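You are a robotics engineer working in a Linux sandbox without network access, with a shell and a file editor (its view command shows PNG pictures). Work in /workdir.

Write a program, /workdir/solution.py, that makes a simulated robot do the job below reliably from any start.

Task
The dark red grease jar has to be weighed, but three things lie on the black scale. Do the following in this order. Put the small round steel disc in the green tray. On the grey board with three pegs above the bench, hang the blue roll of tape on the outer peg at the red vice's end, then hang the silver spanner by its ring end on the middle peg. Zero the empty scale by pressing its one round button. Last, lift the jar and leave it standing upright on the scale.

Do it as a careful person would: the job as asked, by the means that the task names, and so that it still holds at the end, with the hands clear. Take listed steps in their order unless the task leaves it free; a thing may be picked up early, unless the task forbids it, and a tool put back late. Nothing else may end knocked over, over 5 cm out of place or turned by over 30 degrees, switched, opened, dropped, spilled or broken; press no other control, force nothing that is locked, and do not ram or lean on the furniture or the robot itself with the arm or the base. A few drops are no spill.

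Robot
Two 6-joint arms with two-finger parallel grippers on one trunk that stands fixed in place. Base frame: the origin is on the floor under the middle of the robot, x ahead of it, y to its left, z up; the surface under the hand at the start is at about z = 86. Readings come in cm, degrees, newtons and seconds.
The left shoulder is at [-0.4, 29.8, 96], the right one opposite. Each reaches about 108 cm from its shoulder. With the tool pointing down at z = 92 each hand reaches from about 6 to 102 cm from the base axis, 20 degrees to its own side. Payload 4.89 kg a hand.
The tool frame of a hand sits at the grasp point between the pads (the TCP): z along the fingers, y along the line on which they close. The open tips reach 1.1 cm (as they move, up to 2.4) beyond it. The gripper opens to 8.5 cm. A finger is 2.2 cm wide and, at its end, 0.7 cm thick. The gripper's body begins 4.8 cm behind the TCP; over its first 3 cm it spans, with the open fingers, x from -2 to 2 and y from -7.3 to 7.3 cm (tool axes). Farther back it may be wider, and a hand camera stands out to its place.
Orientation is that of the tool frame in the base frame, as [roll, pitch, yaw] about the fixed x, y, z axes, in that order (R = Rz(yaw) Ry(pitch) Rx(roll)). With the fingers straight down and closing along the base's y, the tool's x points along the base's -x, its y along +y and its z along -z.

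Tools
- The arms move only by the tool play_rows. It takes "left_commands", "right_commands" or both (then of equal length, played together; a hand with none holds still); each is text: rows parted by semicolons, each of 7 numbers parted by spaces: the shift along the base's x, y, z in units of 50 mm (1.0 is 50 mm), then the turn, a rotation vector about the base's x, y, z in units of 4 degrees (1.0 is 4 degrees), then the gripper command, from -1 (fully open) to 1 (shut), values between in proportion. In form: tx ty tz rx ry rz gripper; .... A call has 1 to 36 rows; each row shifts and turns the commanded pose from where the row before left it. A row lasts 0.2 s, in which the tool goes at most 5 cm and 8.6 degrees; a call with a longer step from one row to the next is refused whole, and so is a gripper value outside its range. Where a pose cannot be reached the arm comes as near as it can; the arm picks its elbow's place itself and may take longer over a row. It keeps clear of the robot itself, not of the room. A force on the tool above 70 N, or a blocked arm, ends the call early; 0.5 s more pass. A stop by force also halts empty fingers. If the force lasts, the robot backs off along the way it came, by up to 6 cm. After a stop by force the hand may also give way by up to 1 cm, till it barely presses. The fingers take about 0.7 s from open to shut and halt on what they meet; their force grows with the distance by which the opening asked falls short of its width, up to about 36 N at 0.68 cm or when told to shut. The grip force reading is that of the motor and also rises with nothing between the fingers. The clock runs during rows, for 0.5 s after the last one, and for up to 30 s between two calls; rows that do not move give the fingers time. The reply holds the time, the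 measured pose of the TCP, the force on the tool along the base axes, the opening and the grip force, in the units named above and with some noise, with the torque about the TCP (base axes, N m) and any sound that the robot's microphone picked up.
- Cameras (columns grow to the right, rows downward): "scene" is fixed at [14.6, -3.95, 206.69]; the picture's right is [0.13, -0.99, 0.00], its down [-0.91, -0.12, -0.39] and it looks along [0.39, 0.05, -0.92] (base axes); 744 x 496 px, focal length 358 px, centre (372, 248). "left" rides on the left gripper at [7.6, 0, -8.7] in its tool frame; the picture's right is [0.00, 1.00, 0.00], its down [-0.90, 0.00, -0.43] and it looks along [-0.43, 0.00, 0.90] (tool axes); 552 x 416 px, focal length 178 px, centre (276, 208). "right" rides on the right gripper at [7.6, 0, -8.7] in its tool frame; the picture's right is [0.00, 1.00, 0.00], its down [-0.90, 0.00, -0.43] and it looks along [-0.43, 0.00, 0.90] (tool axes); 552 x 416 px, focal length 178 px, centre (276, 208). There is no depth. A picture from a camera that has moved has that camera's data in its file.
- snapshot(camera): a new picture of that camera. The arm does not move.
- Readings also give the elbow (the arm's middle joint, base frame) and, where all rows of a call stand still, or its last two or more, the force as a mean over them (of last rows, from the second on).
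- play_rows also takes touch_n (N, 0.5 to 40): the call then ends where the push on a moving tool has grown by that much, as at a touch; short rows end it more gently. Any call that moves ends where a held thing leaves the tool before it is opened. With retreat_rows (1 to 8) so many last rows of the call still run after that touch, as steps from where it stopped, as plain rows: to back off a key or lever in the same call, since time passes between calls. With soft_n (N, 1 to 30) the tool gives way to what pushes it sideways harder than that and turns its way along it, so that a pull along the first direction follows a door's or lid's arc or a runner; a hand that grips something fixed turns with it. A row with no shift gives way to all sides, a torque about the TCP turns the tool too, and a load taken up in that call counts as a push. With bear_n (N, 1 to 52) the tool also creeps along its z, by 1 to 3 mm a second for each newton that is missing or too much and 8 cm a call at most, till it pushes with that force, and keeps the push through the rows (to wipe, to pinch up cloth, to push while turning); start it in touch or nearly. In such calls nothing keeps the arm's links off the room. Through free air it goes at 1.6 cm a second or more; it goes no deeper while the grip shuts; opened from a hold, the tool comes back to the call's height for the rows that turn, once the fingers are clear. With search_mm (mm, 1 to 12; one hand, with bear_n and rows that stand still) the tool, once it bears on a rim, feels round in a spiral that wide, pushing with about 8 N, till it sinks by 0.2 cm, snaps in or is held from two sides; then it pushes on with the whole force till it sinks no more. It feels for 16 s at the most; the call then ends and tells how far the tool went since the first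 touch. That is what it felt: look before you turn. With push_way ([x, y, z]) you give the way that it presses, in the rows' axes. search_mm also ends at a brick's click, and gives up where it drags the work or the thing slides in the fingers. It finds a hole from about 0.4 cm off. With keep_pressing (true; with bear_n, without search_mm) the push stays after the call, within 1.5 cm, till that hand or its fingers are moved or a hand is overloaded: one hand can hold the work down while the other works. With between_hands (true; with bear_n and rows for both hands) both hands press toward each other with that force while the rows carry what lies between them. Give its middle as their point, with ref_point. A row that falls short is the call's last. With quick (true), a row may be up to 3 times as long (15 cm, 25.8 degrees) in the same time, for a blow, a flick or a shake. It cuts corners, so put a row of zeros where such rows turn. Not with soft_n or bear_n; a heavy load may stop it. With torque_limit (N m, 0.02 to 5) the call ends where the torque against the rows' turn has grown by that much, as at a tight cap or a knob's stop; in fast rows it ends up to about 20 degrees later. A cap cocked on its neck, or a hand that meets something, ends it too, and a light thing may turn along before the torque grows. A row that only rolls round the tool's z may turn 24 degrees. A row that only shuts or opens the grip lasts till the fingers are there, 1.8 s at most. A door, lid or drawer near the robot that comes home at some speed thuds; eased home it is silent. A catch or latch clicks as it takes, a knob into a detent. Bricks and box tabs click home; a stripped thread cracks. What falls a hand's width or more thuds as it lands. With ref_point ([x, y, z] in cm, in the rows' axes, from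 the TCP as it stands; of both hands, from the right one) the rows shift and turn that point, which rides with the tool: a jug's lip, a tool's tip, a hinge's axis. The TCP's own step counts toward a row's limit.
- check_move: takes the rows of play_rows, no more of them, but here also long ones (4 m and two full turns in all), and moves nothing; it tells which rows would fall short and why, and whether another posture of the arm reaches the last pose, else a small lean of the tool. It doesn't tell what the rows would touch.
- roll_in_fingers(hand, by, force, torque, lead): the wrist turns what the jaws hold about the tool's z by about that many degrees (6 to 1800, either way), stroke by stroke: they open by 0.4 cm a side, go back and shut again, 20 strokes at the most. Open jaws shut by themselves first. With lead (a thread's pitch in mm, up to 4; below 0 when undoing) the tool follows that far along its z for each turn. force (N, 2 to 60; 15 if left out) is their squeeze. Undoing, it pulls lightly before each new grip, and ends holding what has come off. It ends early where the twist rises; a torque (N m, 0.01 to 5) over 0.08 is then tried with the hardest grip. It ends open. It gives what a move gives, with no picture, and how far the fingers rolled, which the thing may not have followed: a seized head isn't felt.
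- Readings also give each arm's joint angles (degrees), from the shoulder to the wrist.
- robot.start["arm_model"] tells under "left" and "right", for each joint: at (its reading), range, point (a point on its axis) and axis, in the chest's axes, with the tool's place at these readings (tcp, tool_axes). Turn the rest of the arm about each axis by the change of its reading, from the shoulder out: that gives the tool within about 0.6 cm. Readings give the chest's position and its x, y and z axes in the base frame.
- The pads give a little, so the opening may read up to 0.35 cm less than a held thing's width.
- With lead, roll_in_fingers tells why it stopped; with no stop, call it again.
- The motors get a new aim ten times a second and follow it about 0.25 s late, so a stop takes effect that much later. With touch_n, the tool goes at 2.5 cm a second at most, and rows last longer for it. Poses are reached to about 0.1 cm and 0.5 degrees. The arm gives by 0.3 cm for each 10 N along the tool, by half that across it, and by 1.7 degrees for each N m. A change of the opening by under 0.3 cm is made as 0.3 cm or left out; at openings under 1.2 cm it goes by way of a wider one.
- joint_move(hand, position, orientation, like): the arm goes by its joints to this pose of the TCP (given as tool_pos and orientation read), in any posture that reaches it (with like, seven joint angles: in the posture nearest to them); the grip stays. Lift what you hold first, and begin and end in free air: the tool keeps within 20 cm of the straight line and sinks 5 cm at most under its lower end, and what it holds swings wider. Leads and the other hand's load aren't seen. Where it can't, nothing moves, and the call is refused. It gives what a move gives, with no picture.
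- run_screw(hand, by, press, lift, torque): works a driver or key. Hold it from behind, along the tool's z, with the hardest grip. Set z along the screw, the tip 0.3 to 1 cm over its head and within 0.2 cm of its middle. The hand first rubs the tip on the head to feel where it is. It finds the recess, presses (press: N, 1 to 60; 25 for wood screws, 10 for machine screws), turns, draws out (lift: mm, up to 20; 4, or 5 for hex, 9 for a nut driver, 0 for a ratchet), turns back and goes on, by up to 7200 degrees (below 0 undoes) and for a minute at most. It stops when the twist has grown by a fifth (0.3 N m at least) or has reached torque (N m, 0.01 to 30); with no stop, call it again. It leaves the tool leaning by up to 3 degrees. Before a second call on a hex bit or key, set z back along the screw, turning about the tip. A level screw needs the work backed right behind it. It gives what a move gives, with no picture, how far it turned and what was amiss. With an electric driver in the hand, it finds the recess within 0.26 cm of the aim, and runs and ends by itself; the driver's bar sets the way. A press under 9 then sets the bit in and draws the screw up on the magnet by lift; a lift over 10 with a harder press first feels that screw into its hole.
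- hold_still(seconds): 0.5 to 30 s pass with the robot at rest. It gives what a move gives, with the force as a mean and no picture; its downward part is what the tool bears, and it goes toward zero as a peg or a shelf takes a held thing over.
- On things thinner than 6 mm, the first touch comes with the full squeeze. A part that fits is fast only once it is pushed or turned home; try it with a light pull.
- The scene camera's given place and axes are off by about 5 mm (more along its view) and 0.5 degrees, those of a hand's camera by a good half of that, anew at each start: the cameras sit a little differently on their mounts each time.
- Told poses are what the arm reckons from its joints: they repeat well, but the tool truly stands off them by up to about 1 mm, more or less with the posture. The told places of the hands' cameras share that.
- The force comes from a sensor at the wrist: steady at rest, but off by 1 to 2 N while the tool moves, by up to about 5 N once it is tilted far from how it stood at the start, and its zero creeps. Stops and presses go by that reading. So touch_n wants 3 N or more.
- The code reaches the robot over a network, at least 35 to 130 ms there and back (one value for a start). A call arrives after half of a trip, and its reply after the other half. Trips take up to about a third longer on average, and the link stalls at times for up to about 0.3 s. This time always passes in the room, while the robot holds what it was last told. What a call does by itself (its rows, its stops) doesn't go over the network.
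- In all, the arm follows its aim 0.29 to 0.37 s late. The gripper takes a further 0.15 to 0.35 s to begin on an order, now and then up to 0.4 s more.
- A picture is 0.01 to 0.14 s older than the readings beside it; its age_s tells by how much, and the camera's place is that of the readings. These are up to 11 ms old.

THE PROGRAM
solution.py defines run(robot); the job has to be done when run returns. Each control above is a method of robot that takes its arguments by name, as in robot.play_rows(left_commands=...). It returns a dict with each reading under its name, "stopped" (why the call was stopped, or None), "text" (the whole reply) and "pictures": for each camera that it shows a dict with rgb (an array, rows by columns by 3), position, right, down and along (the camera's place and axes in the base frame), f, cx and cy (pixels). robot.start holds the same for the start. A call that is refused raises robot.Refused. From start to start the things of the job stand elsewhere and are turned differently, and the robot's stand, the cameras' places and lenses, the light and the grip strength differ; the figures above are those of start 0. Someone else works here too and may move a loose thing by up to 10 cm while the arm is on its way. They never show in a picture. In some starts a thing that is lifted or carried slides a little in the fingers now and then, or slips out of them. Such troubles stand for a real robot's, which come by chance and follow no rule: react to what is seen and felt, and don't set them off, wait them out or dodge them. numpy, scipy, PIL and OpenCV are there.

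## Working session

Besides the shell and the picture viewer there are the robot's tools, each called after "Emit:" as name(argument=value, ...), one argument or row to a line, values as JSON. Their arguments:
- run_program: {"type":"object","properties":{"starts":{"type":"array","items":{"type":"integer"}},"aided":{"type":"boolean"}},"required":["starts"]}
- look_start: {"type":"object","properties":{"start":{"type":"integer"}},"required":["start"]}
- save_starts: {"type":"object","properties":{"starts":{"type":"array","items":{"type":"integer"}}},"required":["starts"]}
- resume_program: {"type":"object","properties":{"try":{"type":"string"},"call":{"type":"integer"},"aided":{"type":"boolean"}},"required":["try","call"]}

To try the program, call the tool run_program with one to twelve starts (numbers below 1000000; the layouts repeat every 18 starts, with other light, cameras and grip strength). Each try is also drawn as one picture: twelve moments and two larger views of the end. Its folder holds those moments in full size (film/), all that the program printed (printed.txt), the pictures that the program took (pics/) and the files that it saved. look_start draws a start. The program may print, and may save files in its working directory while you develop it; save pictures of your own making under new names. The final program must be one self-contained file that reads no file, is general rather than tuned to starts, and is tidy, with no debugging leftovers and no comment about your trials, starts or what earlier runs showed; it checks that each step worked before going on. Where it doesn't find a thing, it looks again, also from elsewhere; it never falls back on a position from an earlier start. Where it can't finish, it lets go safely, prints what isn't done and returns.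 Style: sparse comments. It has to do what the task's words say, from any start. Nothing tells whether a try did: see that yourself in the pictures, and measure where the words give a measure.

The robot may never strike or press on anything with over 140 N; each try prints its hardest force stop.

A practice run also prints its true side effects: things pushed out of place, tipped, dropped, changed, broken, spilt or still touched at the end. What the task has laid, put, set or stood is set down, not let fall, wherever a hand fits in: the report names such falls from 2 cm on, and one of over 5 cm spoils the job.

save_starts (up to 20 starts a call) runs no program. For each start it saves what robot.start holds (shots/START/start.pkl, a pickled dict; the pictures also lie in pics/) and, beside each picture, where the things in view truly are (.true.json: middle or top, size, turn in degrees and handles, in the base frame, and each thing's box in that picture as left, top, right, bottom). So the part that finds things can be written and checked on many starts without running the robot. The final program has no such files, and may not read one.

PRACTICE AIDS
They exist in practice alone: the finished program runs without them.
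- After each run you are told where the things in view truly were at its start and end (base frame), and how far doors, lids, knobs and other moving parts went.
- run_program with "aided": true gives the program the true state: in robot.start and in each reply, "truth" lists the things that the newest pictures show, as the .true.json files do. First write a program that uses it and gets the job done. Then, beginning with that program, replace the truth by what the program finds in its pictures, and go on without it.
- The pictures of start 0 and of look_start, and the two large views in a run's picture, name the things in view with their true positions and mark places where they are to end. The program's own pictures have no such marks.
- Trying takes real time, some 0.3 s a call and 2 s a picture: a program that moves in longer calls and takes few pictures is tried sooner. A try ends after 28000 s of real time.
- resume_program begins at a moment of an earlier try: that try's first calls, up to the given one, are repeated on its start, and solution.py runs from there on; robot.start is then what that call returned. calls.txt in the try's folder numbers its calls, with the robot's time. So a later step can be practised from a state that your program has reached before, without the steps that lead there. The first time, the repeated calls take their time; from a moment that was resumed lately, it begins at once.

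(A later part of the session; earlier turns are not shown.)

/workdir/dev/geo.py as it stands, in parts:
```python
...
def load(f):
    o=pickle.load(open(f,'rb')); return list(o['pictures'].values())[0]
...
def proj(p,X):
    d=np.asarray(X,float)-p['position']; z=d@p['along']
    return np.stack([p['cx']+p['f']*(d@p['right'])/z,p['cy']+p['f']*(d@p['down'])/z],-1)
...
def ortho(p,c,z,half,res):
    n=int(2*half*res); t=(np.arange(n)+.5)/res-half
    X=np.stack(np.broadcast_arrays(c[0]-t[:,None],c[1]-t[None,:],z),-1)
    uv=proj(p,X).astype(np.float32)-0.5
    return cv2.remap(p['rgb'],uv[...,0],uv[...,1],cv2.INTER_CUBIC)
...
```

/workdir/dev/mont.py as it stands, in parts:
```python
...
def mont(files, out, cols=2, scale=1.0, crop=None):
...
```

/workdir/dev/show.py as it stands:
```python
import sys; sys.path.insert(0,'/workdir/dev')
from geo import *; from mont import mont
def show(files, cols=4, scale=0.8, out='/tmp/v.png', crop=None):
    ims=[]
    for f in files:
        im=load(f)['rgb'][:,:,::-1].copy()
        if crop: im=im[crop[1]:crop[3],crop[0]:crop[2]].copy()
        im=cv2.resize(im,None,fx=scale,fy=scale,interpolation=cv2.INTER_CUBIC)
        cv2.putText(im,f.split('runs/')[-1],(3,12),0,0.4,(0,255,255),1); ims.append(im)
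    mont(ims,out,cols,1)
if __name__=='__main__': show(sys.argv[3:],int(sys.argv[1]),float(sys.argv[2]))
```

View /tmp/v.png

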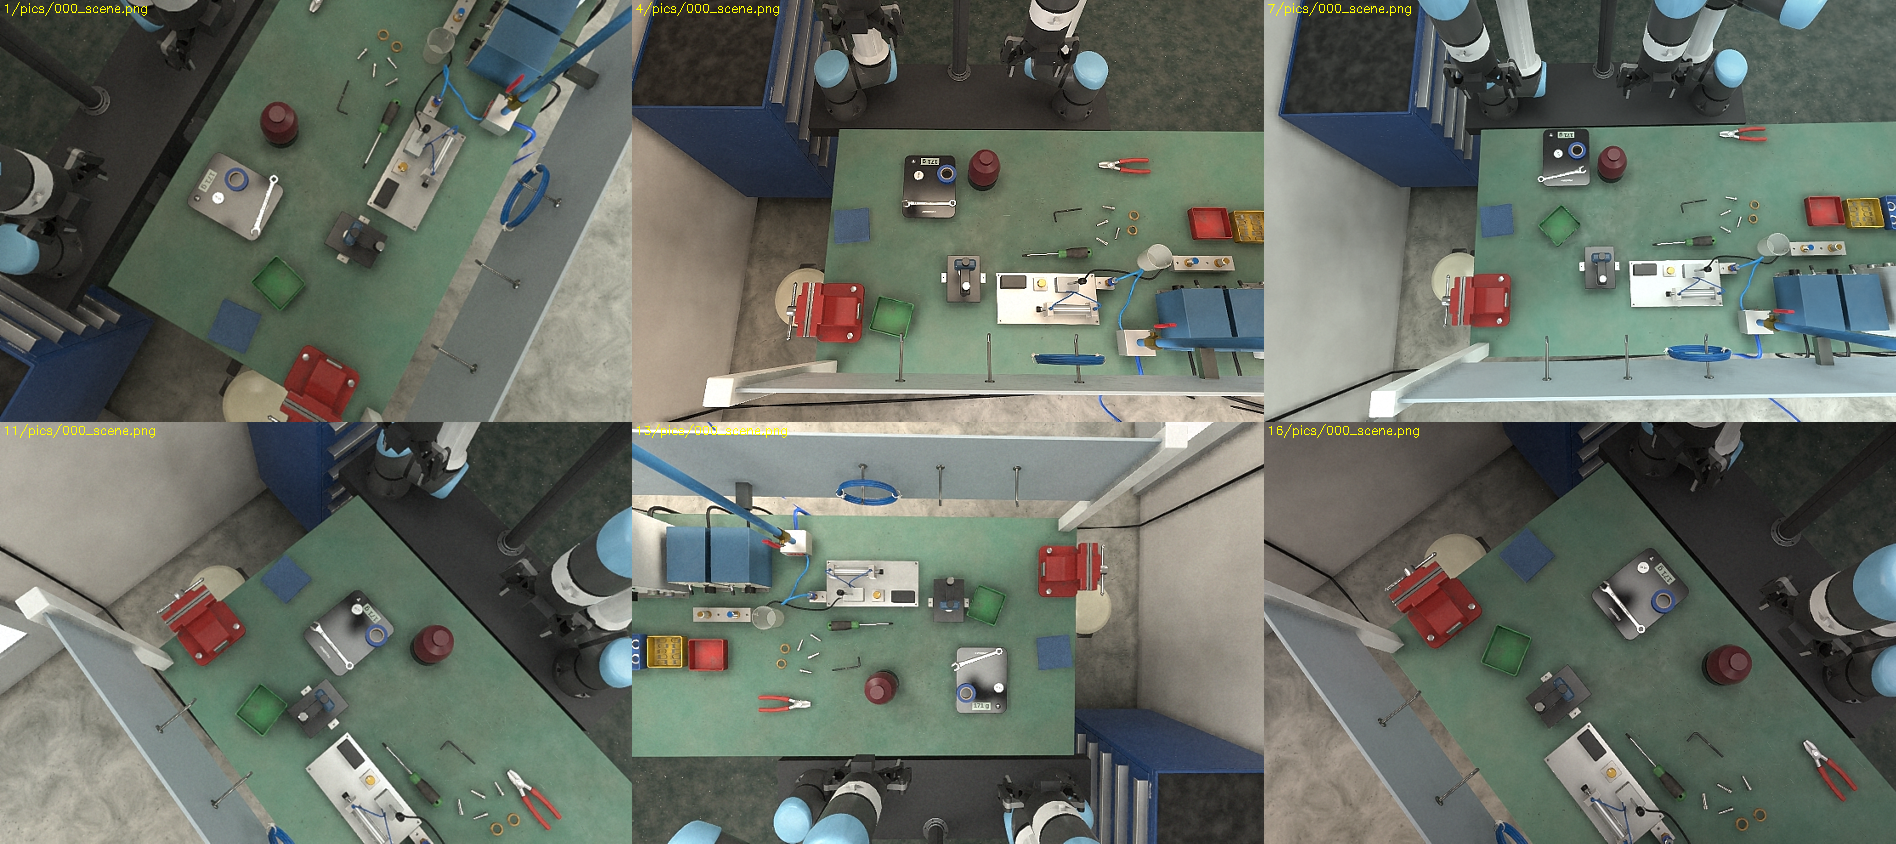

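View /tmp/v2.png

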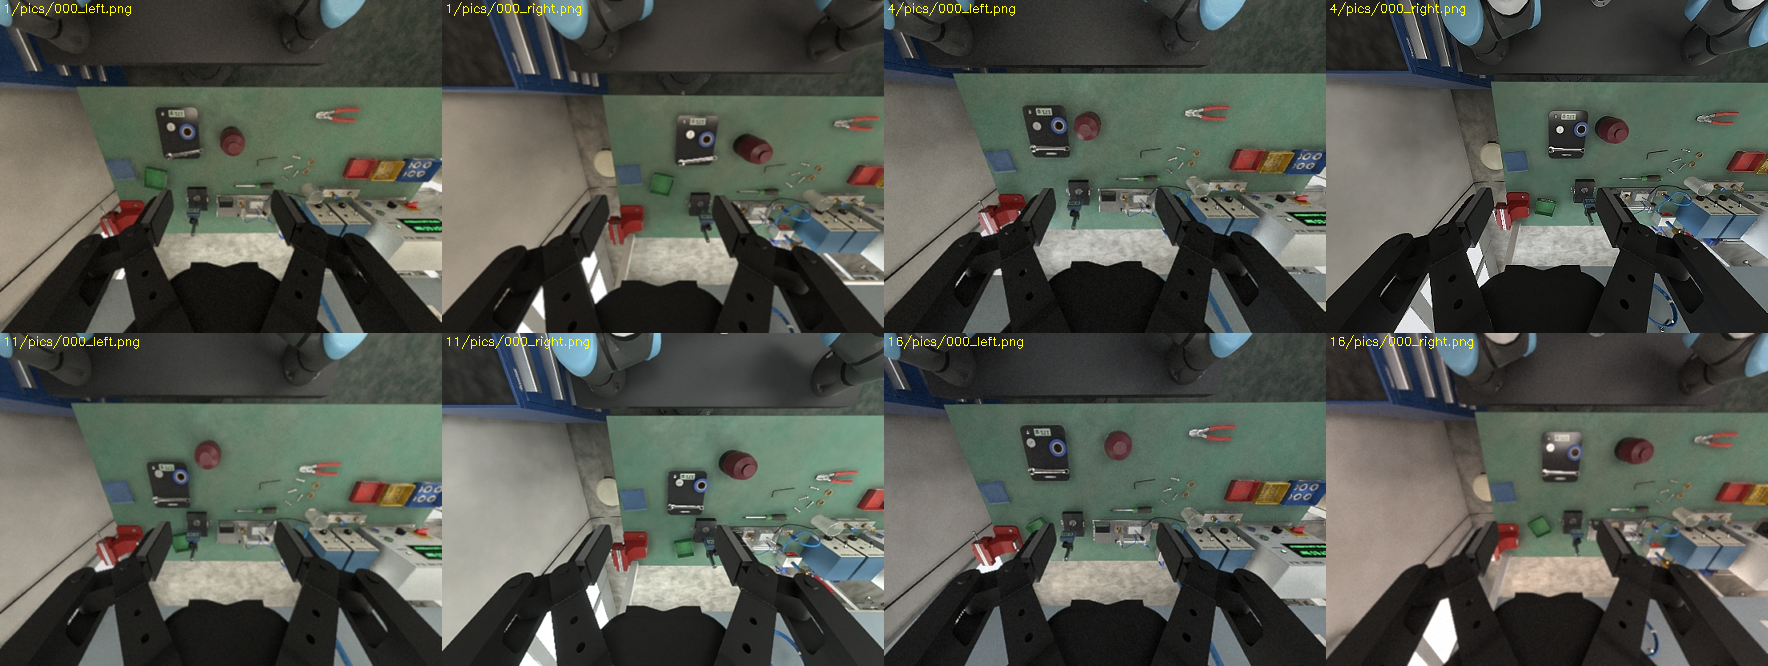

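```bash
cd /workdir; grep -h -o -E "heard[^']*" runs/00[456]*/printed.txt | sort | uniq -c; grep -h BUTTON runs/00[456]*/printed.txt | awk '{printf "%s:%s ", $2,$5; if($2==20) print ""}' | head -20; python - <<'E'
import sys,pickle,glob,json; sys.path.insert(0,'dev')
from geo import *
from scipy.spatial.transform import Rotation as Rot
for k in range(0,18,2):
    s=pickle.load(open(f'shots/{k}/start.pkl','rb')); p=s['pictures']['right']
    R=Rot.from_euler('xyz',s['right_orientation'],degrees=True).as_matrix()
    out=[]
    for c in ('scene','right','left'):
        q=s['pictures'][c]; im=q['rgb'].reshape(-1,3).astype(float)+1
        m=(im[:,1]>1.12*im[:,0])&(im[:,1]>1.04*im[:,2])&(im[:,1]>60); med=np.median(im[m],0); out.append((int(med[1]),round(med[0]/med[1],2),round(med[2]/med[1],2)))
    print(k,p['rgb'].shape,round(p['f'],1),np.round(R.T@(np.array(p['position'])-s['right_tool_pos']),2),np.round(R.T@p['along'],3),[tuple(map(float,o)) for o in out])
o=pickle.load(open('runs/005_start1/05_look_disc.pkl','rb')); print(o.keys()); print({k:(v if k!='rgb' else v.shape) for k,v in o['pictures']['right'].items()}); print(list(o['all'].keys())); print(o['all']['grease jar'],o['all']['spanner'])
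E
```

```text
      1 heard: thud
5:[0.2] 10:[0.2] 20:[0.2] 
5:[0.2] 10:[0.2] 20:[0.2] 
5:[0.2] 10:[0.2] 20:[0.2] 
5:[0.2] 10:[0.2] 20:[0.2] 
5:[0.2] 10:[0.2] 20:[0.2] 
5:[0.2] 10:[0.2] 20:[0.2] 
5:[0.17] 10:[0.2] 20:[0.2] 
5:[0.13] 10:[0.2] 20:[0.2] 
5:[0.2] 10:[0.2] 20:[0.17] 
5:[0.15] 10:[0.2] 20:[0.2] 
5:[0.14] 10:[0.2] 20:[0.2] 
5:[0.2] 10:[0.2] 20:[0.2] 
5:[0.15] 10:[0.2] 20:[0.2] 
5:[0.2] 10:[0.2] 20:[0.2] 
0 (416, 552, 3) 178.5 [ 7.62 -0.02 -8.69] [-0.429  0.     0.903] [(103.0, 0.79, 0.94), (97.0, 0.7, 0.95), (121.0, 0.78, 0.94)]
2 (416, 552, 3) 178.5 [ 7.6   0.01 -8.68] [-0.43  -0.001  0.903] [(151.0, 0.81, 0.87), (133.0, 0.81, 0.83), (140.0, 0.81, 0.86)]
4 (416, 552, 3) 178.5 [ 7.62 -0.03 -8.69] [-0.427  0.001  0.904] [(127.0, 0.86, 0.8), (107.0, 0.8, 0.85), (111.0, 0.81, 0.84)]
6 (416, 552, 3) 178.5 [ 7.66 -0.01 -8.68] [-0.431 -0.     0.903] [(111.0, 0.82, 0.84), (107.0, 0.84, 0.8), (150.0, 0.83, 0.81)]
8 (416, 552, 3) 178.5 [ 7.64  0.01 -8.7 ] [-0.43  -0.001  0.903] [(100.0, 0.82, 0.85), (125.0, 0.83, 0.82), (142.0, 0.85, 0.8)]
10 (416, 552, 3) 178.5 [ 7.64  0.01 -8.69] [-0.43   0.002  0.903] [(109.0, 0.8, 0.89), (104.0, 0.8, 0.88), (109.0, 0.81, 0.86)]
12 (416, 552, 3) 178.5 [ 7.65 -0.   -8.69] [-0.429  0.001  0.903] [(120.0, 0.82, 0.82), (100.0, 0.79, 0.85), (127.0, 0.83, 0.83)]
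14 (416, 552, 3) 178.5 [ 7.65  0.02 -8.68] [-0.432 -0.001  0.902] [(116.0, 0.81, 0.86), (119.0, 0.8, 0.87), (123.0, 0.83, 0.83)]
16 (416, 552, 3) 178.5 [ 7.61  0.04 -8.7 ] [-0.43  -0.001  0.903] [(97.0, 0.82, 0.87), (111.0, 0.86, 0.85), (107.0, 0.8, 0.87)]
dict_keys(['stopped', 'text', 'taken', 'truth', 'pictures', 'tool', 'axes', 'opening', 'all'])
{'position': array([ 37.83,  -7.09, 112.63]), 'right': array([-1.e-04,  1.e+00, -5.e-03]), 'down': array([0.9018, 0.0023, 0.4321]), 'along': array([ 0.4321, -0.0044, -0.9018]), 'f': 178.5, 'cx': 276.0, 'cy': 208.0, 'age_s': 0.023, 'rgb': (416, 552, 3)}
['steel setting disc', 'green pass tray', 'insulating tape', 'right peg', 'spanner', 'middle peg', 'parts scale tare button', 'grease jar', 'parts scale pan', 'gauge plunger', 'tied hose coil', 'blue rag', 'vice jaw', 'parts scale', 'vice screw bar', 'throttle knob', 'hand valve lever', 'flat screwdriver', 'test cylinder rod']
{'name': 'grease jar', 'centre': [44.5, 17.6, 93.5], 'size': [10.0, 10.0, 15.0], 'yaw': 152.0, 'tilt': 0, 'foot_top_z': [86.0, 101.0]} {'name': 'spanner', 'centre': [51.3, -3.0, 88.2], 'size': [17.4, 3.0, 0.9], 'yaw': -79.0, 'tilt': 1, 'foot_top_z': [87.6, 88.7], 'handles': [[51.2, -3.1, 88.2]]}
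```

```bash
cd /workdir; python dev/show.py 4 0.85 runs/005_start{1,3,5,8}/05_look_disc.pkl runs/006_start{10,13,15,17}/05_look_disc.pkl runs/005_start{1,3,5,8}/*hover_spanner.pkl
```

```text
(no output)
```

View /tmp/v.png

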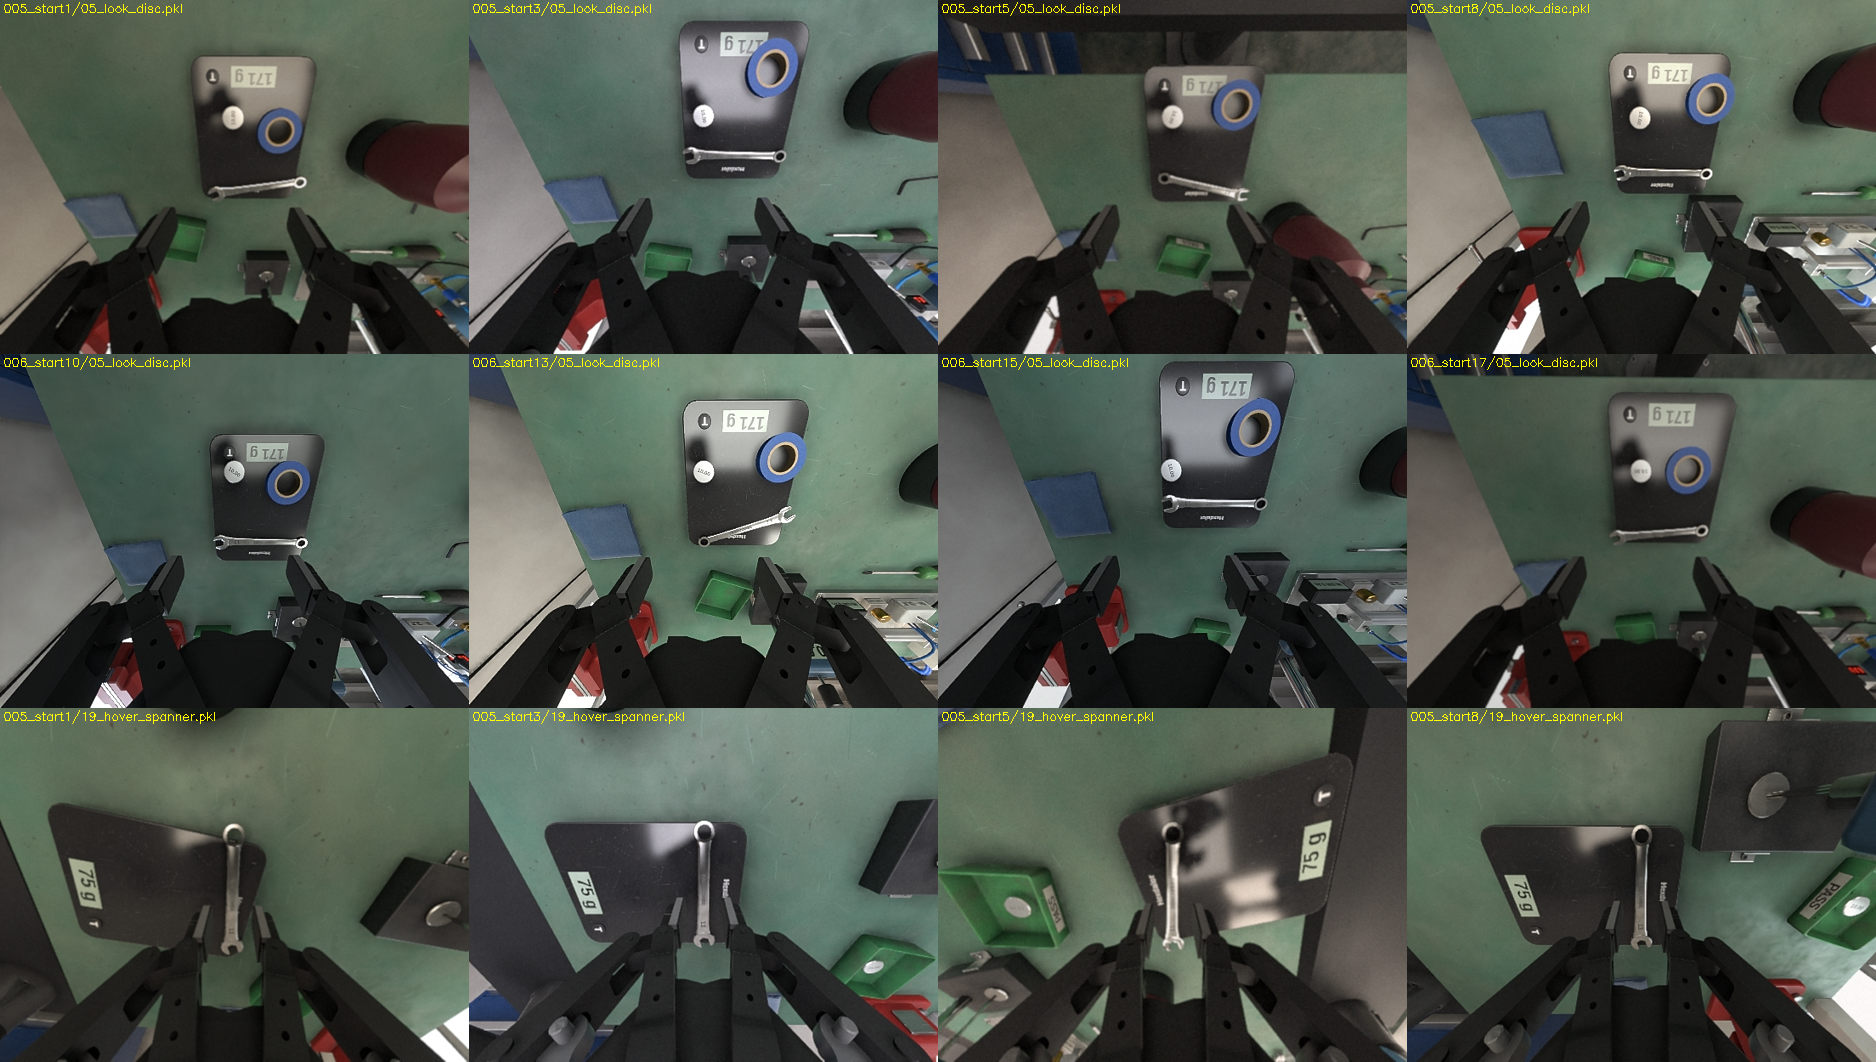

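```bash
cd /workdir; cat > dev/data.py <<'E'
import pickle, glob, numpy as np, re
RUNS={int(re.search(r'start(\d+)',d).group(1)):d for d in ['/workdir/runs/004_start0']+sorted(glob.glob('/workdir/runs/00[56]_start*'))}
def start(k): return pickle.load(open(f'/workdir/shots/{k}/start.pkl','rb'))
def shots(k,pat):
    for f in sorted(glob.glob(f'{RUNS[k]}/*_{pat}.pkl')):
        o=pickle.load(open(f,'rb')); o['file']=f; o['pic']=list(o['pictures'].values())[0]; yield o
def at(o,name):
    t=o['all'][name]; return np.array(t.get('centre',t.get('top')),float)
E
python - <<'E'
import sys; sys.path.insert(0,'dev')
from geo import *; from data import *
import matplotlib; matplotlib.use('Agg'); import matplotlib.pyplot as plt
E
python - <<'E'
import sys; sys.path.insert(0,'dev')
from geo import *; from data import *
S={}
def ring(c,r,z,n=24): a=np.arange(n)*2*np.pi/n; return np.c_[c[0]+r*np.cos(a),c[1]+r*np.sin(a),np.full(n,z)]
for k in RUNS:
    im=start(k)['pictures']['right']['rgb'].reshape(-1,3).astype(float)+1
    m=(im[:,1]>1.08*im[:,0])&(im[:,1]>1.03*im[:,2])&(im[:,1]>60); mat=np.median(im[m],0)
    def add(name,o,P):
        uv=proj(o['pic'],P).astype(int); ok=(uv[:,0]>0)&(uv[:,0]<552)&(uv[:,1]>0)&(uv[:,1]<225)
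        v=cv2.GaussianBlur(o['pic']['rgb'],(0,0),0.8)[uv[ok,1],uv[ok,0]]/mat+0.04
        S.setdefault(name,[]).append(np.c_[np.log(v[:,0]/v[:,1]),np.log(v[:,2]/v[:,1]),v[:,1]])
    for o in list(shots(k,'look_disc'))[:1]+list(shots(k,'look_tape'))[:1]:
        add('blue',o,ring(at(o,'insulating tape'),2.6,89.7)); add('tan',o,ring(at(o,'insulating tape'),1.88,89.7))
        s=at(o,'parts scale pan'); add('mat',o,np.r_[s[:2],86]+np.c_[np.linspace(-10,10,20),np.full(20,-12),np.zeros(20)])
        add('scale',o,ring(s,5,87.8)); add('display',o,s+np.c_[np.full(8,-11),np.linspace(-2.5,0,8),np.zeros(8)])
    for o in list(shots(k,'look_disc'))[:1]: add('disc',o,ring(at(o,'steel setting disc'),1.1,88.8))
    for o in shots(k,'look_jar'): j=at(o,'grease jar'); add('cap',o,ring(j,1.2,101)); add('shoulder',o,ring(j,3.3,98.3))
    for o in list(shots(k,'look_tape'))[:1]: j=at(o,'grease jar'); add('jarside',o,np.c_[np.full(8,j[0]),np.full(8,j[1]),np.linspace(92,97,8)])
    for o in list(shots(k,'survey')): t=at(o,'green pass tray'); add('tray',o,ring(t,3,87)); add('vice',o,ring(at(o,'vice jaw')+[0,8,0],2,90,8)); add('rag',o,ring(at(o,'blue rag'),3,86.3))
for n,v in S.items():
    v=np.vstack(v); print('%9s'%n,len(v),*[np.round(np.percentile(v[:,i],[2,15,50,85,98]),2) for i in range(3)])
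E
```

```text
Traceback (most recent call last):
  File "<stdin>", line 3, in <module>
ModuleNotFoundError: No module named 'matplotlib'
Traceback (most recent call last):
  File "<stdin>", line 19, in <module>
  File "/workdir/dev/data.py", line 8, in at
    t=o['all'][name]; return np.array(t.get('centre',t.get('top')),float)
      ~~~~~~~~^^^^^^
KeyError: 'vice jaw'
```

```bash
cd /workdir; cat > /tmp/st.py <<'E'
import sys; sys.path.insert(0,'dev')
from geo import *; from data import *
S={}
def ring(c,r,z,n=24): a=np.arange(n)*2*np.pi/n; return np.c_[c[0]+r*np.cos(a),c[1]+r*np.sin(a),np.full(n,z)]
for k in RUNS:
    im=start(k)['pictures']['right']['rgb'].reshape(-1,3).astype(float)+1
    m=(im[:,1]>1.08*im[:,0])&(im[:,1]>1.03*im[:,2])&(im[:,1]>60); mat=np.median(im[m],0)
    def add(name,o,P):
        uv=proj(o['pic'],P).astype(int); ok=(uv[:,0]>0)&(uv[:,0]<552)&(uv[:,1]>0)&(uv[:,1]<225)
        v=cv2.GaussianBlur(o['pic']['rgb'],(0,0),0.8)[uv[ok,1],uv[ok,0]]/mat+0.04
        S.setdefault(name,[]).append(np.c_[np.log(v[:,0]/v[:,1]),np.log(v[:,2]/v[:,1]),v[:,1]])
    for o in list(shots(k,'look_disc'))[:1]+list(shots(k,'look_tape'))[:1]:
        add('blue',o,ring(at(o,'insulating tape'),2.6,89.7)); add('tan',o,ring(at(o,'insulating tape'),1.88,89.7))
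        s=at(o,'parts scale pan'); add('mat',o,np.r_[s[:2],86]+np.c_[np.linspace(-10,10,20),np.full(20,-12),np.zeros(20)])
        add('scale',o,ring(s,5,87.8)); add('display',o,s+np.c_[np.full(8,-11),np.linspace(-2.5,0,8),np.zeros(8)])
    for o in list(shots(k,'look_disc'))[:1]: add('disc',o,ring(at(o,'steel setting disc'),1.1,88.8))
    for o in shots(k,'look_jar'): j=at(o,'grease jar'); add('cap',o,ring(j,1.2,101)); add('shoulder',o,ring(j,3.3,98.3))
    for o in list(shots(k,'look_tape'))[:1]: j=at(o,'grease jar'); add('jarside',o,np.c_[np.full(8,j[0]),np.full(8,j[1]),np.linspace(92,97,8)])
    for o in list(shots(k,'survey')):
        t=at(o,'green pass tray'); add('tray',o,ring(t,3,87)); p=at(o,'right peg'); add('vice',o,ring(p+[-8,-18,0],2,89,8)); add('rag',o,ring(at(o,'blue rag'),3,86.3))
        add('board',o,p+np.c_[np.full(8,4.3),np.linspace(3,13,8),np.zeros(8)])
for n,v in S.items():
    v=np.vstack(v)
    if len(v): print('%9s'%n,len(v),*[np.round(np.percentile(v[:,i],[2,15,50,85,98]),2) for i in range(3)])
E
python /tmp/st.py
```

```text
Traceback (most recent call last):
  File "/tmp/st.py", line 20, in <module>
    t=at(o,'green pass tray'); add('tray',o,ring(t,3,87)); p=at(o,'right peg'); add('vice',o,ring(p+[-8,-18,0],2,89,8)); add('rag',o,ring(at(o,'blue rag'),3,86.3))
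                                                                                                                                          ~~^^^^^^^^^^^^^^
  File "/workdir/dev/data.py", line 8, in at
    t=o['all'][name]; return np.array(t.get('centre',t.get('top')),float)
      ~~~~~~~~^^^^^^
KeyError: 'blue rag'
```

```bash
cd /workdir; sed -i "s/add('rag',o,ring(at(o,'blue rag'),3,86.3))/'blue rag' in o['all'] and add('rag',o,ring(at(o,'blue rag'),3,86.3))/" /tmp/st.py; python /tmp/st.py
```

```text
     blue 768 [-0.13 -0.1  -0.06 -0.02  0.03] [0.47 0.53 0.57 0.6  0.63] [0.65 0.74 0.87 0.94 1.  ]
      tan 768 [0.02 0.2  0.28 0.31 0.35] [-0.16 -0.05  0.06  0.27  0.49] [0.47 0.87 1.12 1.32 1.45]
      mat 596 [-0.08 -0.04 -0.    0.02  0.05] [-0.04 -0.02 -0.01  0.01  0.04] [0.63 0.74 0.84 0.93 1.02]
    scale 768 [-0.08  0.17  0.2   0.22  0.28] [0.04 0.1  0.13 0.16 0.58] [0.24 0.31 0.4  1.01 1.59]
  display 256 [0.12 0.14 0.16 0.18 0.21] [0.04 0.06 0.07 0.09 0.11] [0.81 1.14 1.54 1.85 2.02]
     disc 384 [0.18 0.19 0.2  0.22 0.26] [0.09 0.12 0.13 0.15 0.17] [1.22 1.64 1.88 2.14 2.41]
      cap 360 [0.47 0.49 0.53 0.58 0.62] [0.13 0.14 0.16 0.17 0.2 ] [0.62 0.66 0.75 0.84 0.99]
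 shoulder 360 [0.55 0.65 0.78 0.87 0.93] [0.15 0.17 0.2  0.23 0.26] [0.35 0.38 0.46 0.58 0.71]
  jarside 83 [0.39 0.42 0.74 0.88 0.95] [0.12 0.14 0.18 0.22 0.28] [0.21 0.24 0.32 0.89 1.  ]
     tray 742 [-0.42 -0.37 -0.3  -0.2  -0.11] [-0.3  -0.28 -0.24 -0.18 -0.12] [0.71 0.78 0.89 1.04 1.19]
     vice 388 [0.   0.1  1.01 1.23 1.34] [-0.04 -0.    0.05  0.09  0.14] [0.24 0.35 0.47 0.75 0.98]
    board 256 [0.1  0.12 0.13 0.14 0.18] [0.14 0.15 0.16 0.16 0.17] [0.92 1.01 1.11 1.2  1.44]
      rag 305 [-0.09 -0.07 -0.01  0.02  0.04] [0.32 0.33 0.36 0.39 0.4 ] [0.58 0.63 0.71 0.81 0.88]
```

```bash
cd /workdir; python - <<'E'
import sys; sys.path.insert(0,'dev')
from geo import *; from data import *; from mont import mont
ims=[]
for k in (0,1,3,5,8,10,13,17):
  for pat in ('look_spanner','hover_spanner'):
    o=next(shots(k,pat)); c=at(o,'spanner'); y=np.radians(o['all']['spanner']['yaw']); u=-np.array([np.cos(y),np.sin(y),0]); v=np.array([-u[1],u[0],0])
    res=40; a=(np.arange(20*res)+.5)/res-10; b=2.2-(np.arange(int(4.4*res))+.5)/res
    X=np.r_[c[:2],88.4]+a[None,:,None]*u+b[:,None,None]*v
    uv=proj(o['pic'],X).astype(np.float32)-.5; im=cv2.remap(o['pic']['rgb'],uv[...,0],uv[...,1],cv2.INTER_CUBIC)[:,:,::-1].copy()
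    im[::res//2,::res//2]=(0,255,255); im[88-1:88+1,::res]=(0,0,255); ims.append(im)
mont(ims,'/tmp/v.png',2,0.9)
E
```

```text
(no output)
```

View /tmp/v.png

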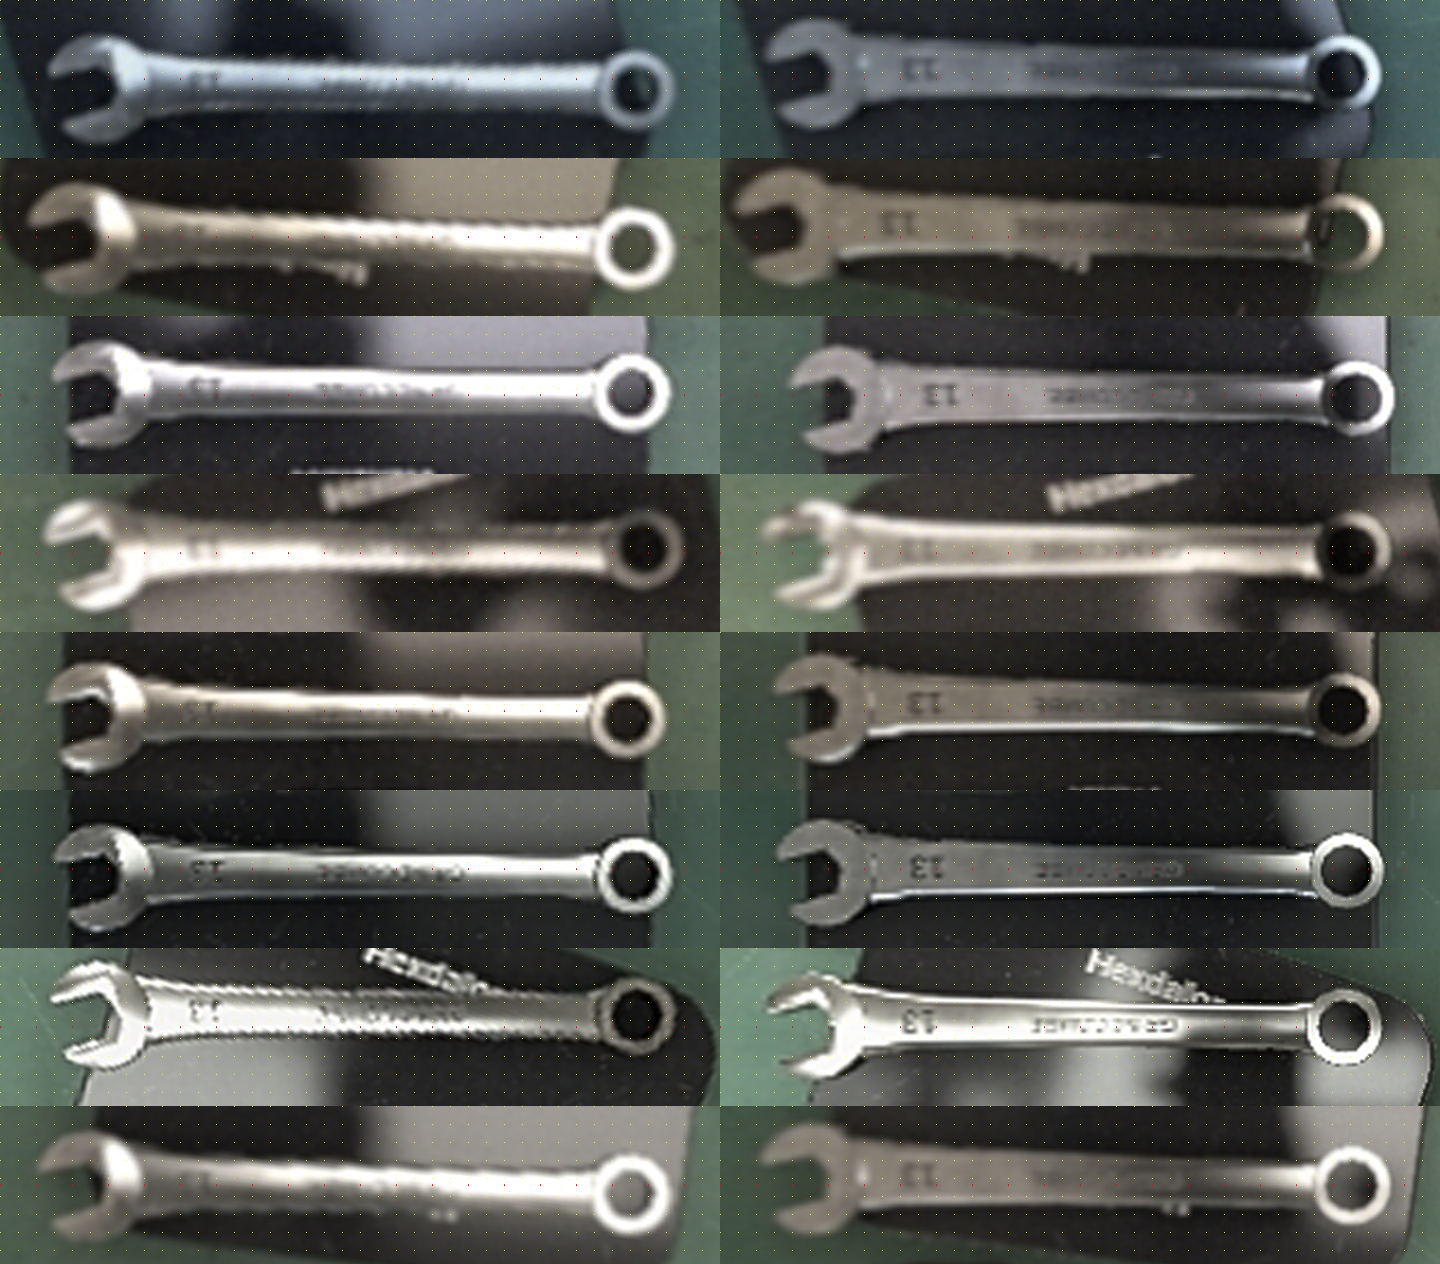

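```bash
cd /workdir; python - <<'E'
import sys; sys.path.insert(0,'dev')
from geo import *; from data import *; from mont import mont
ims=[]
for pat,name,z,half in (('look_jar','grease jar',101,7),('hover_jar','grease jar',101,7),('hover_tray','green pass tray',89,9),('done_disc','green pass tray',89,9),('hover_button','parts scale tare button',88,3.5)):
  for k in (0,1,3,5,8,10,13,17):
    o=next(shots(k,pat)); c=at(o,name); res=110/half
    im=ortho(o['pic'],c,z,half,res)[:,:,::-1].copy(); im[110,::8]=im[::8,110]=(0,255,255); ims.append(im)
mont(ims,'/tmp/v.png',8,1)
E
```

```text
(no output)
```

View /tmp/v.png

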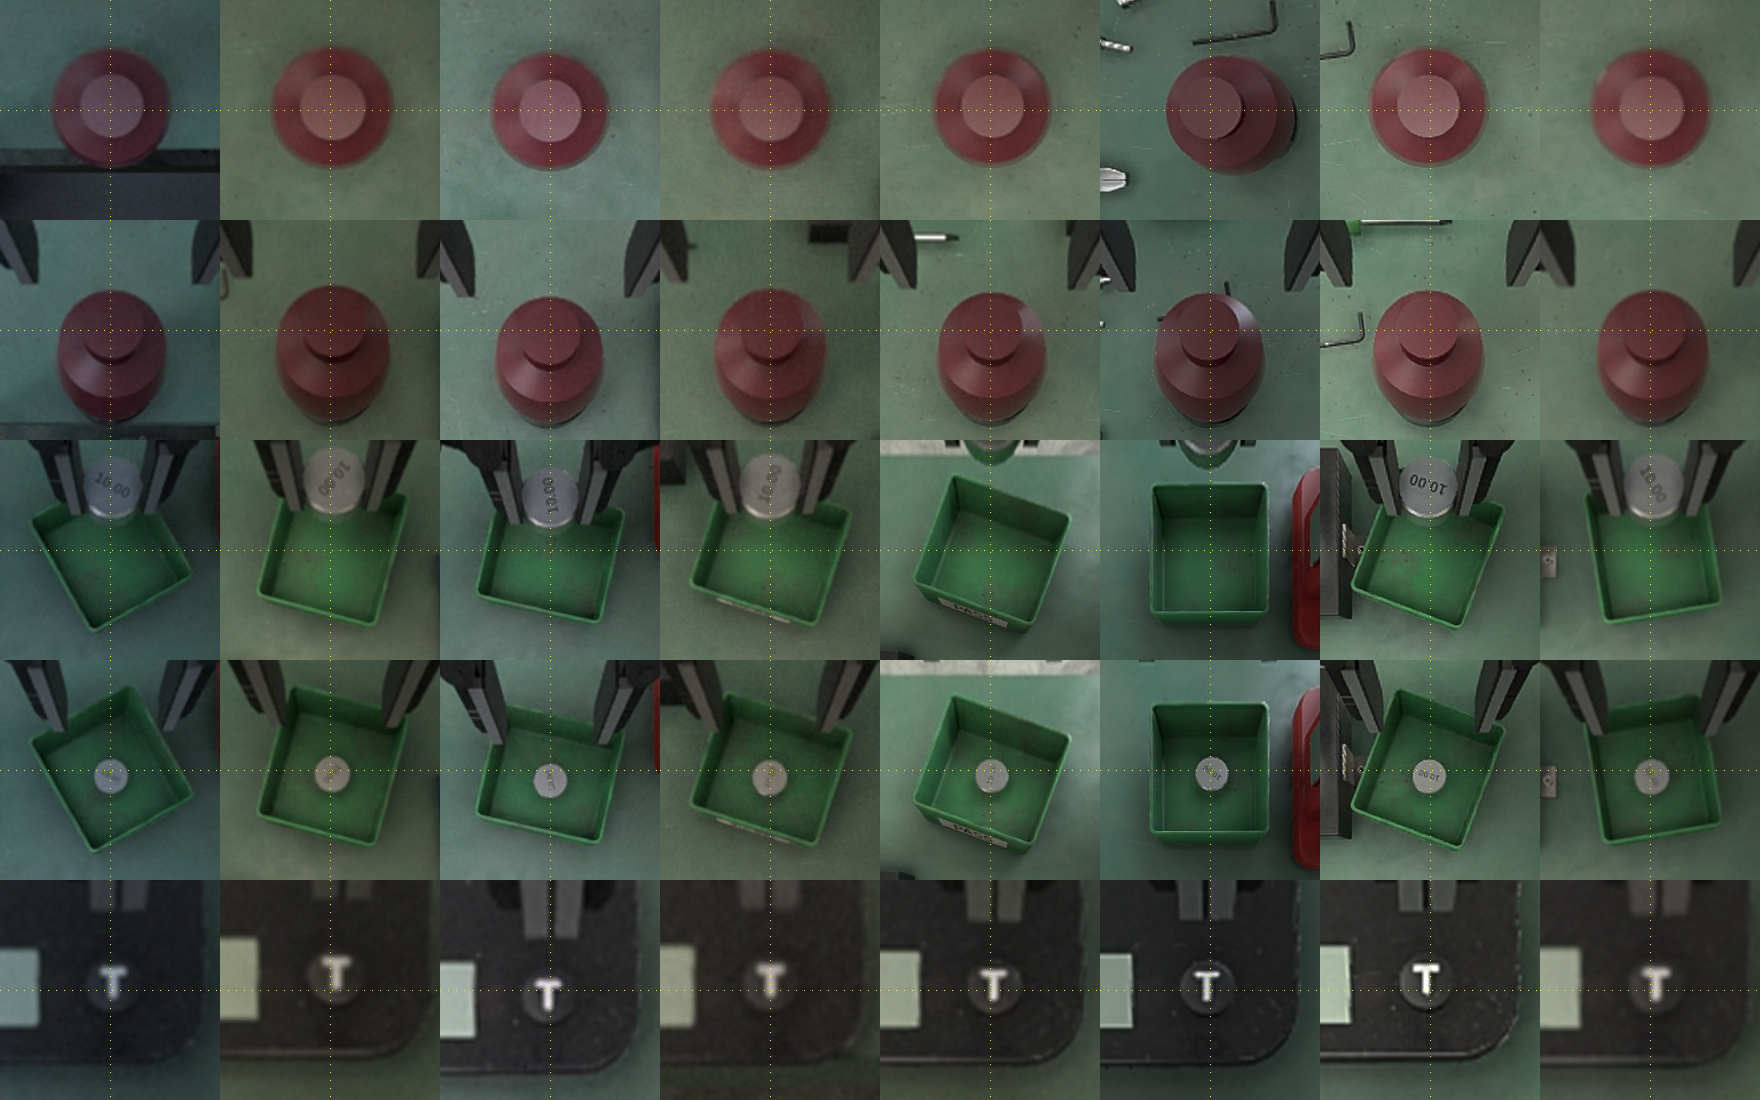

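```bash
cd /workdir; python - <<'E'
import sys; sys.path.insert(0,'dev')
from geo import *; from data import *; from mont import mont
ims=[]
for k in (0,1,5,10,13,17):
    o=list(shots(k,'survey'))[0]; ims.append(o['pic']['rgb'][:200,:,::-1])
mont(ims,'/tmp/v.png',3,1.1)
ims=[]
for k in (0,1,3,5,8,10,13,17):
  for o in list(shots(k,'peg_spanner'))[:2]+list(shots(k,'aim_spanner')):
    c=at(o,'middle peg')+[-1.5,0,0]; u,v=proj(o['pic'],c).astype(int); im=np.pad(o['pic']['rgb'],((70,70),(70,70),(0,0)))[v+20:v+120,u+20:u+120,::-1]
    ims.append(cv2.resize(im,None,fx=3,fy=3,interpolation=cv2.INTER_CUBIC))
mont(ims,'/tmp/v2.png',6,1)
E
```

```text
(no output)
```

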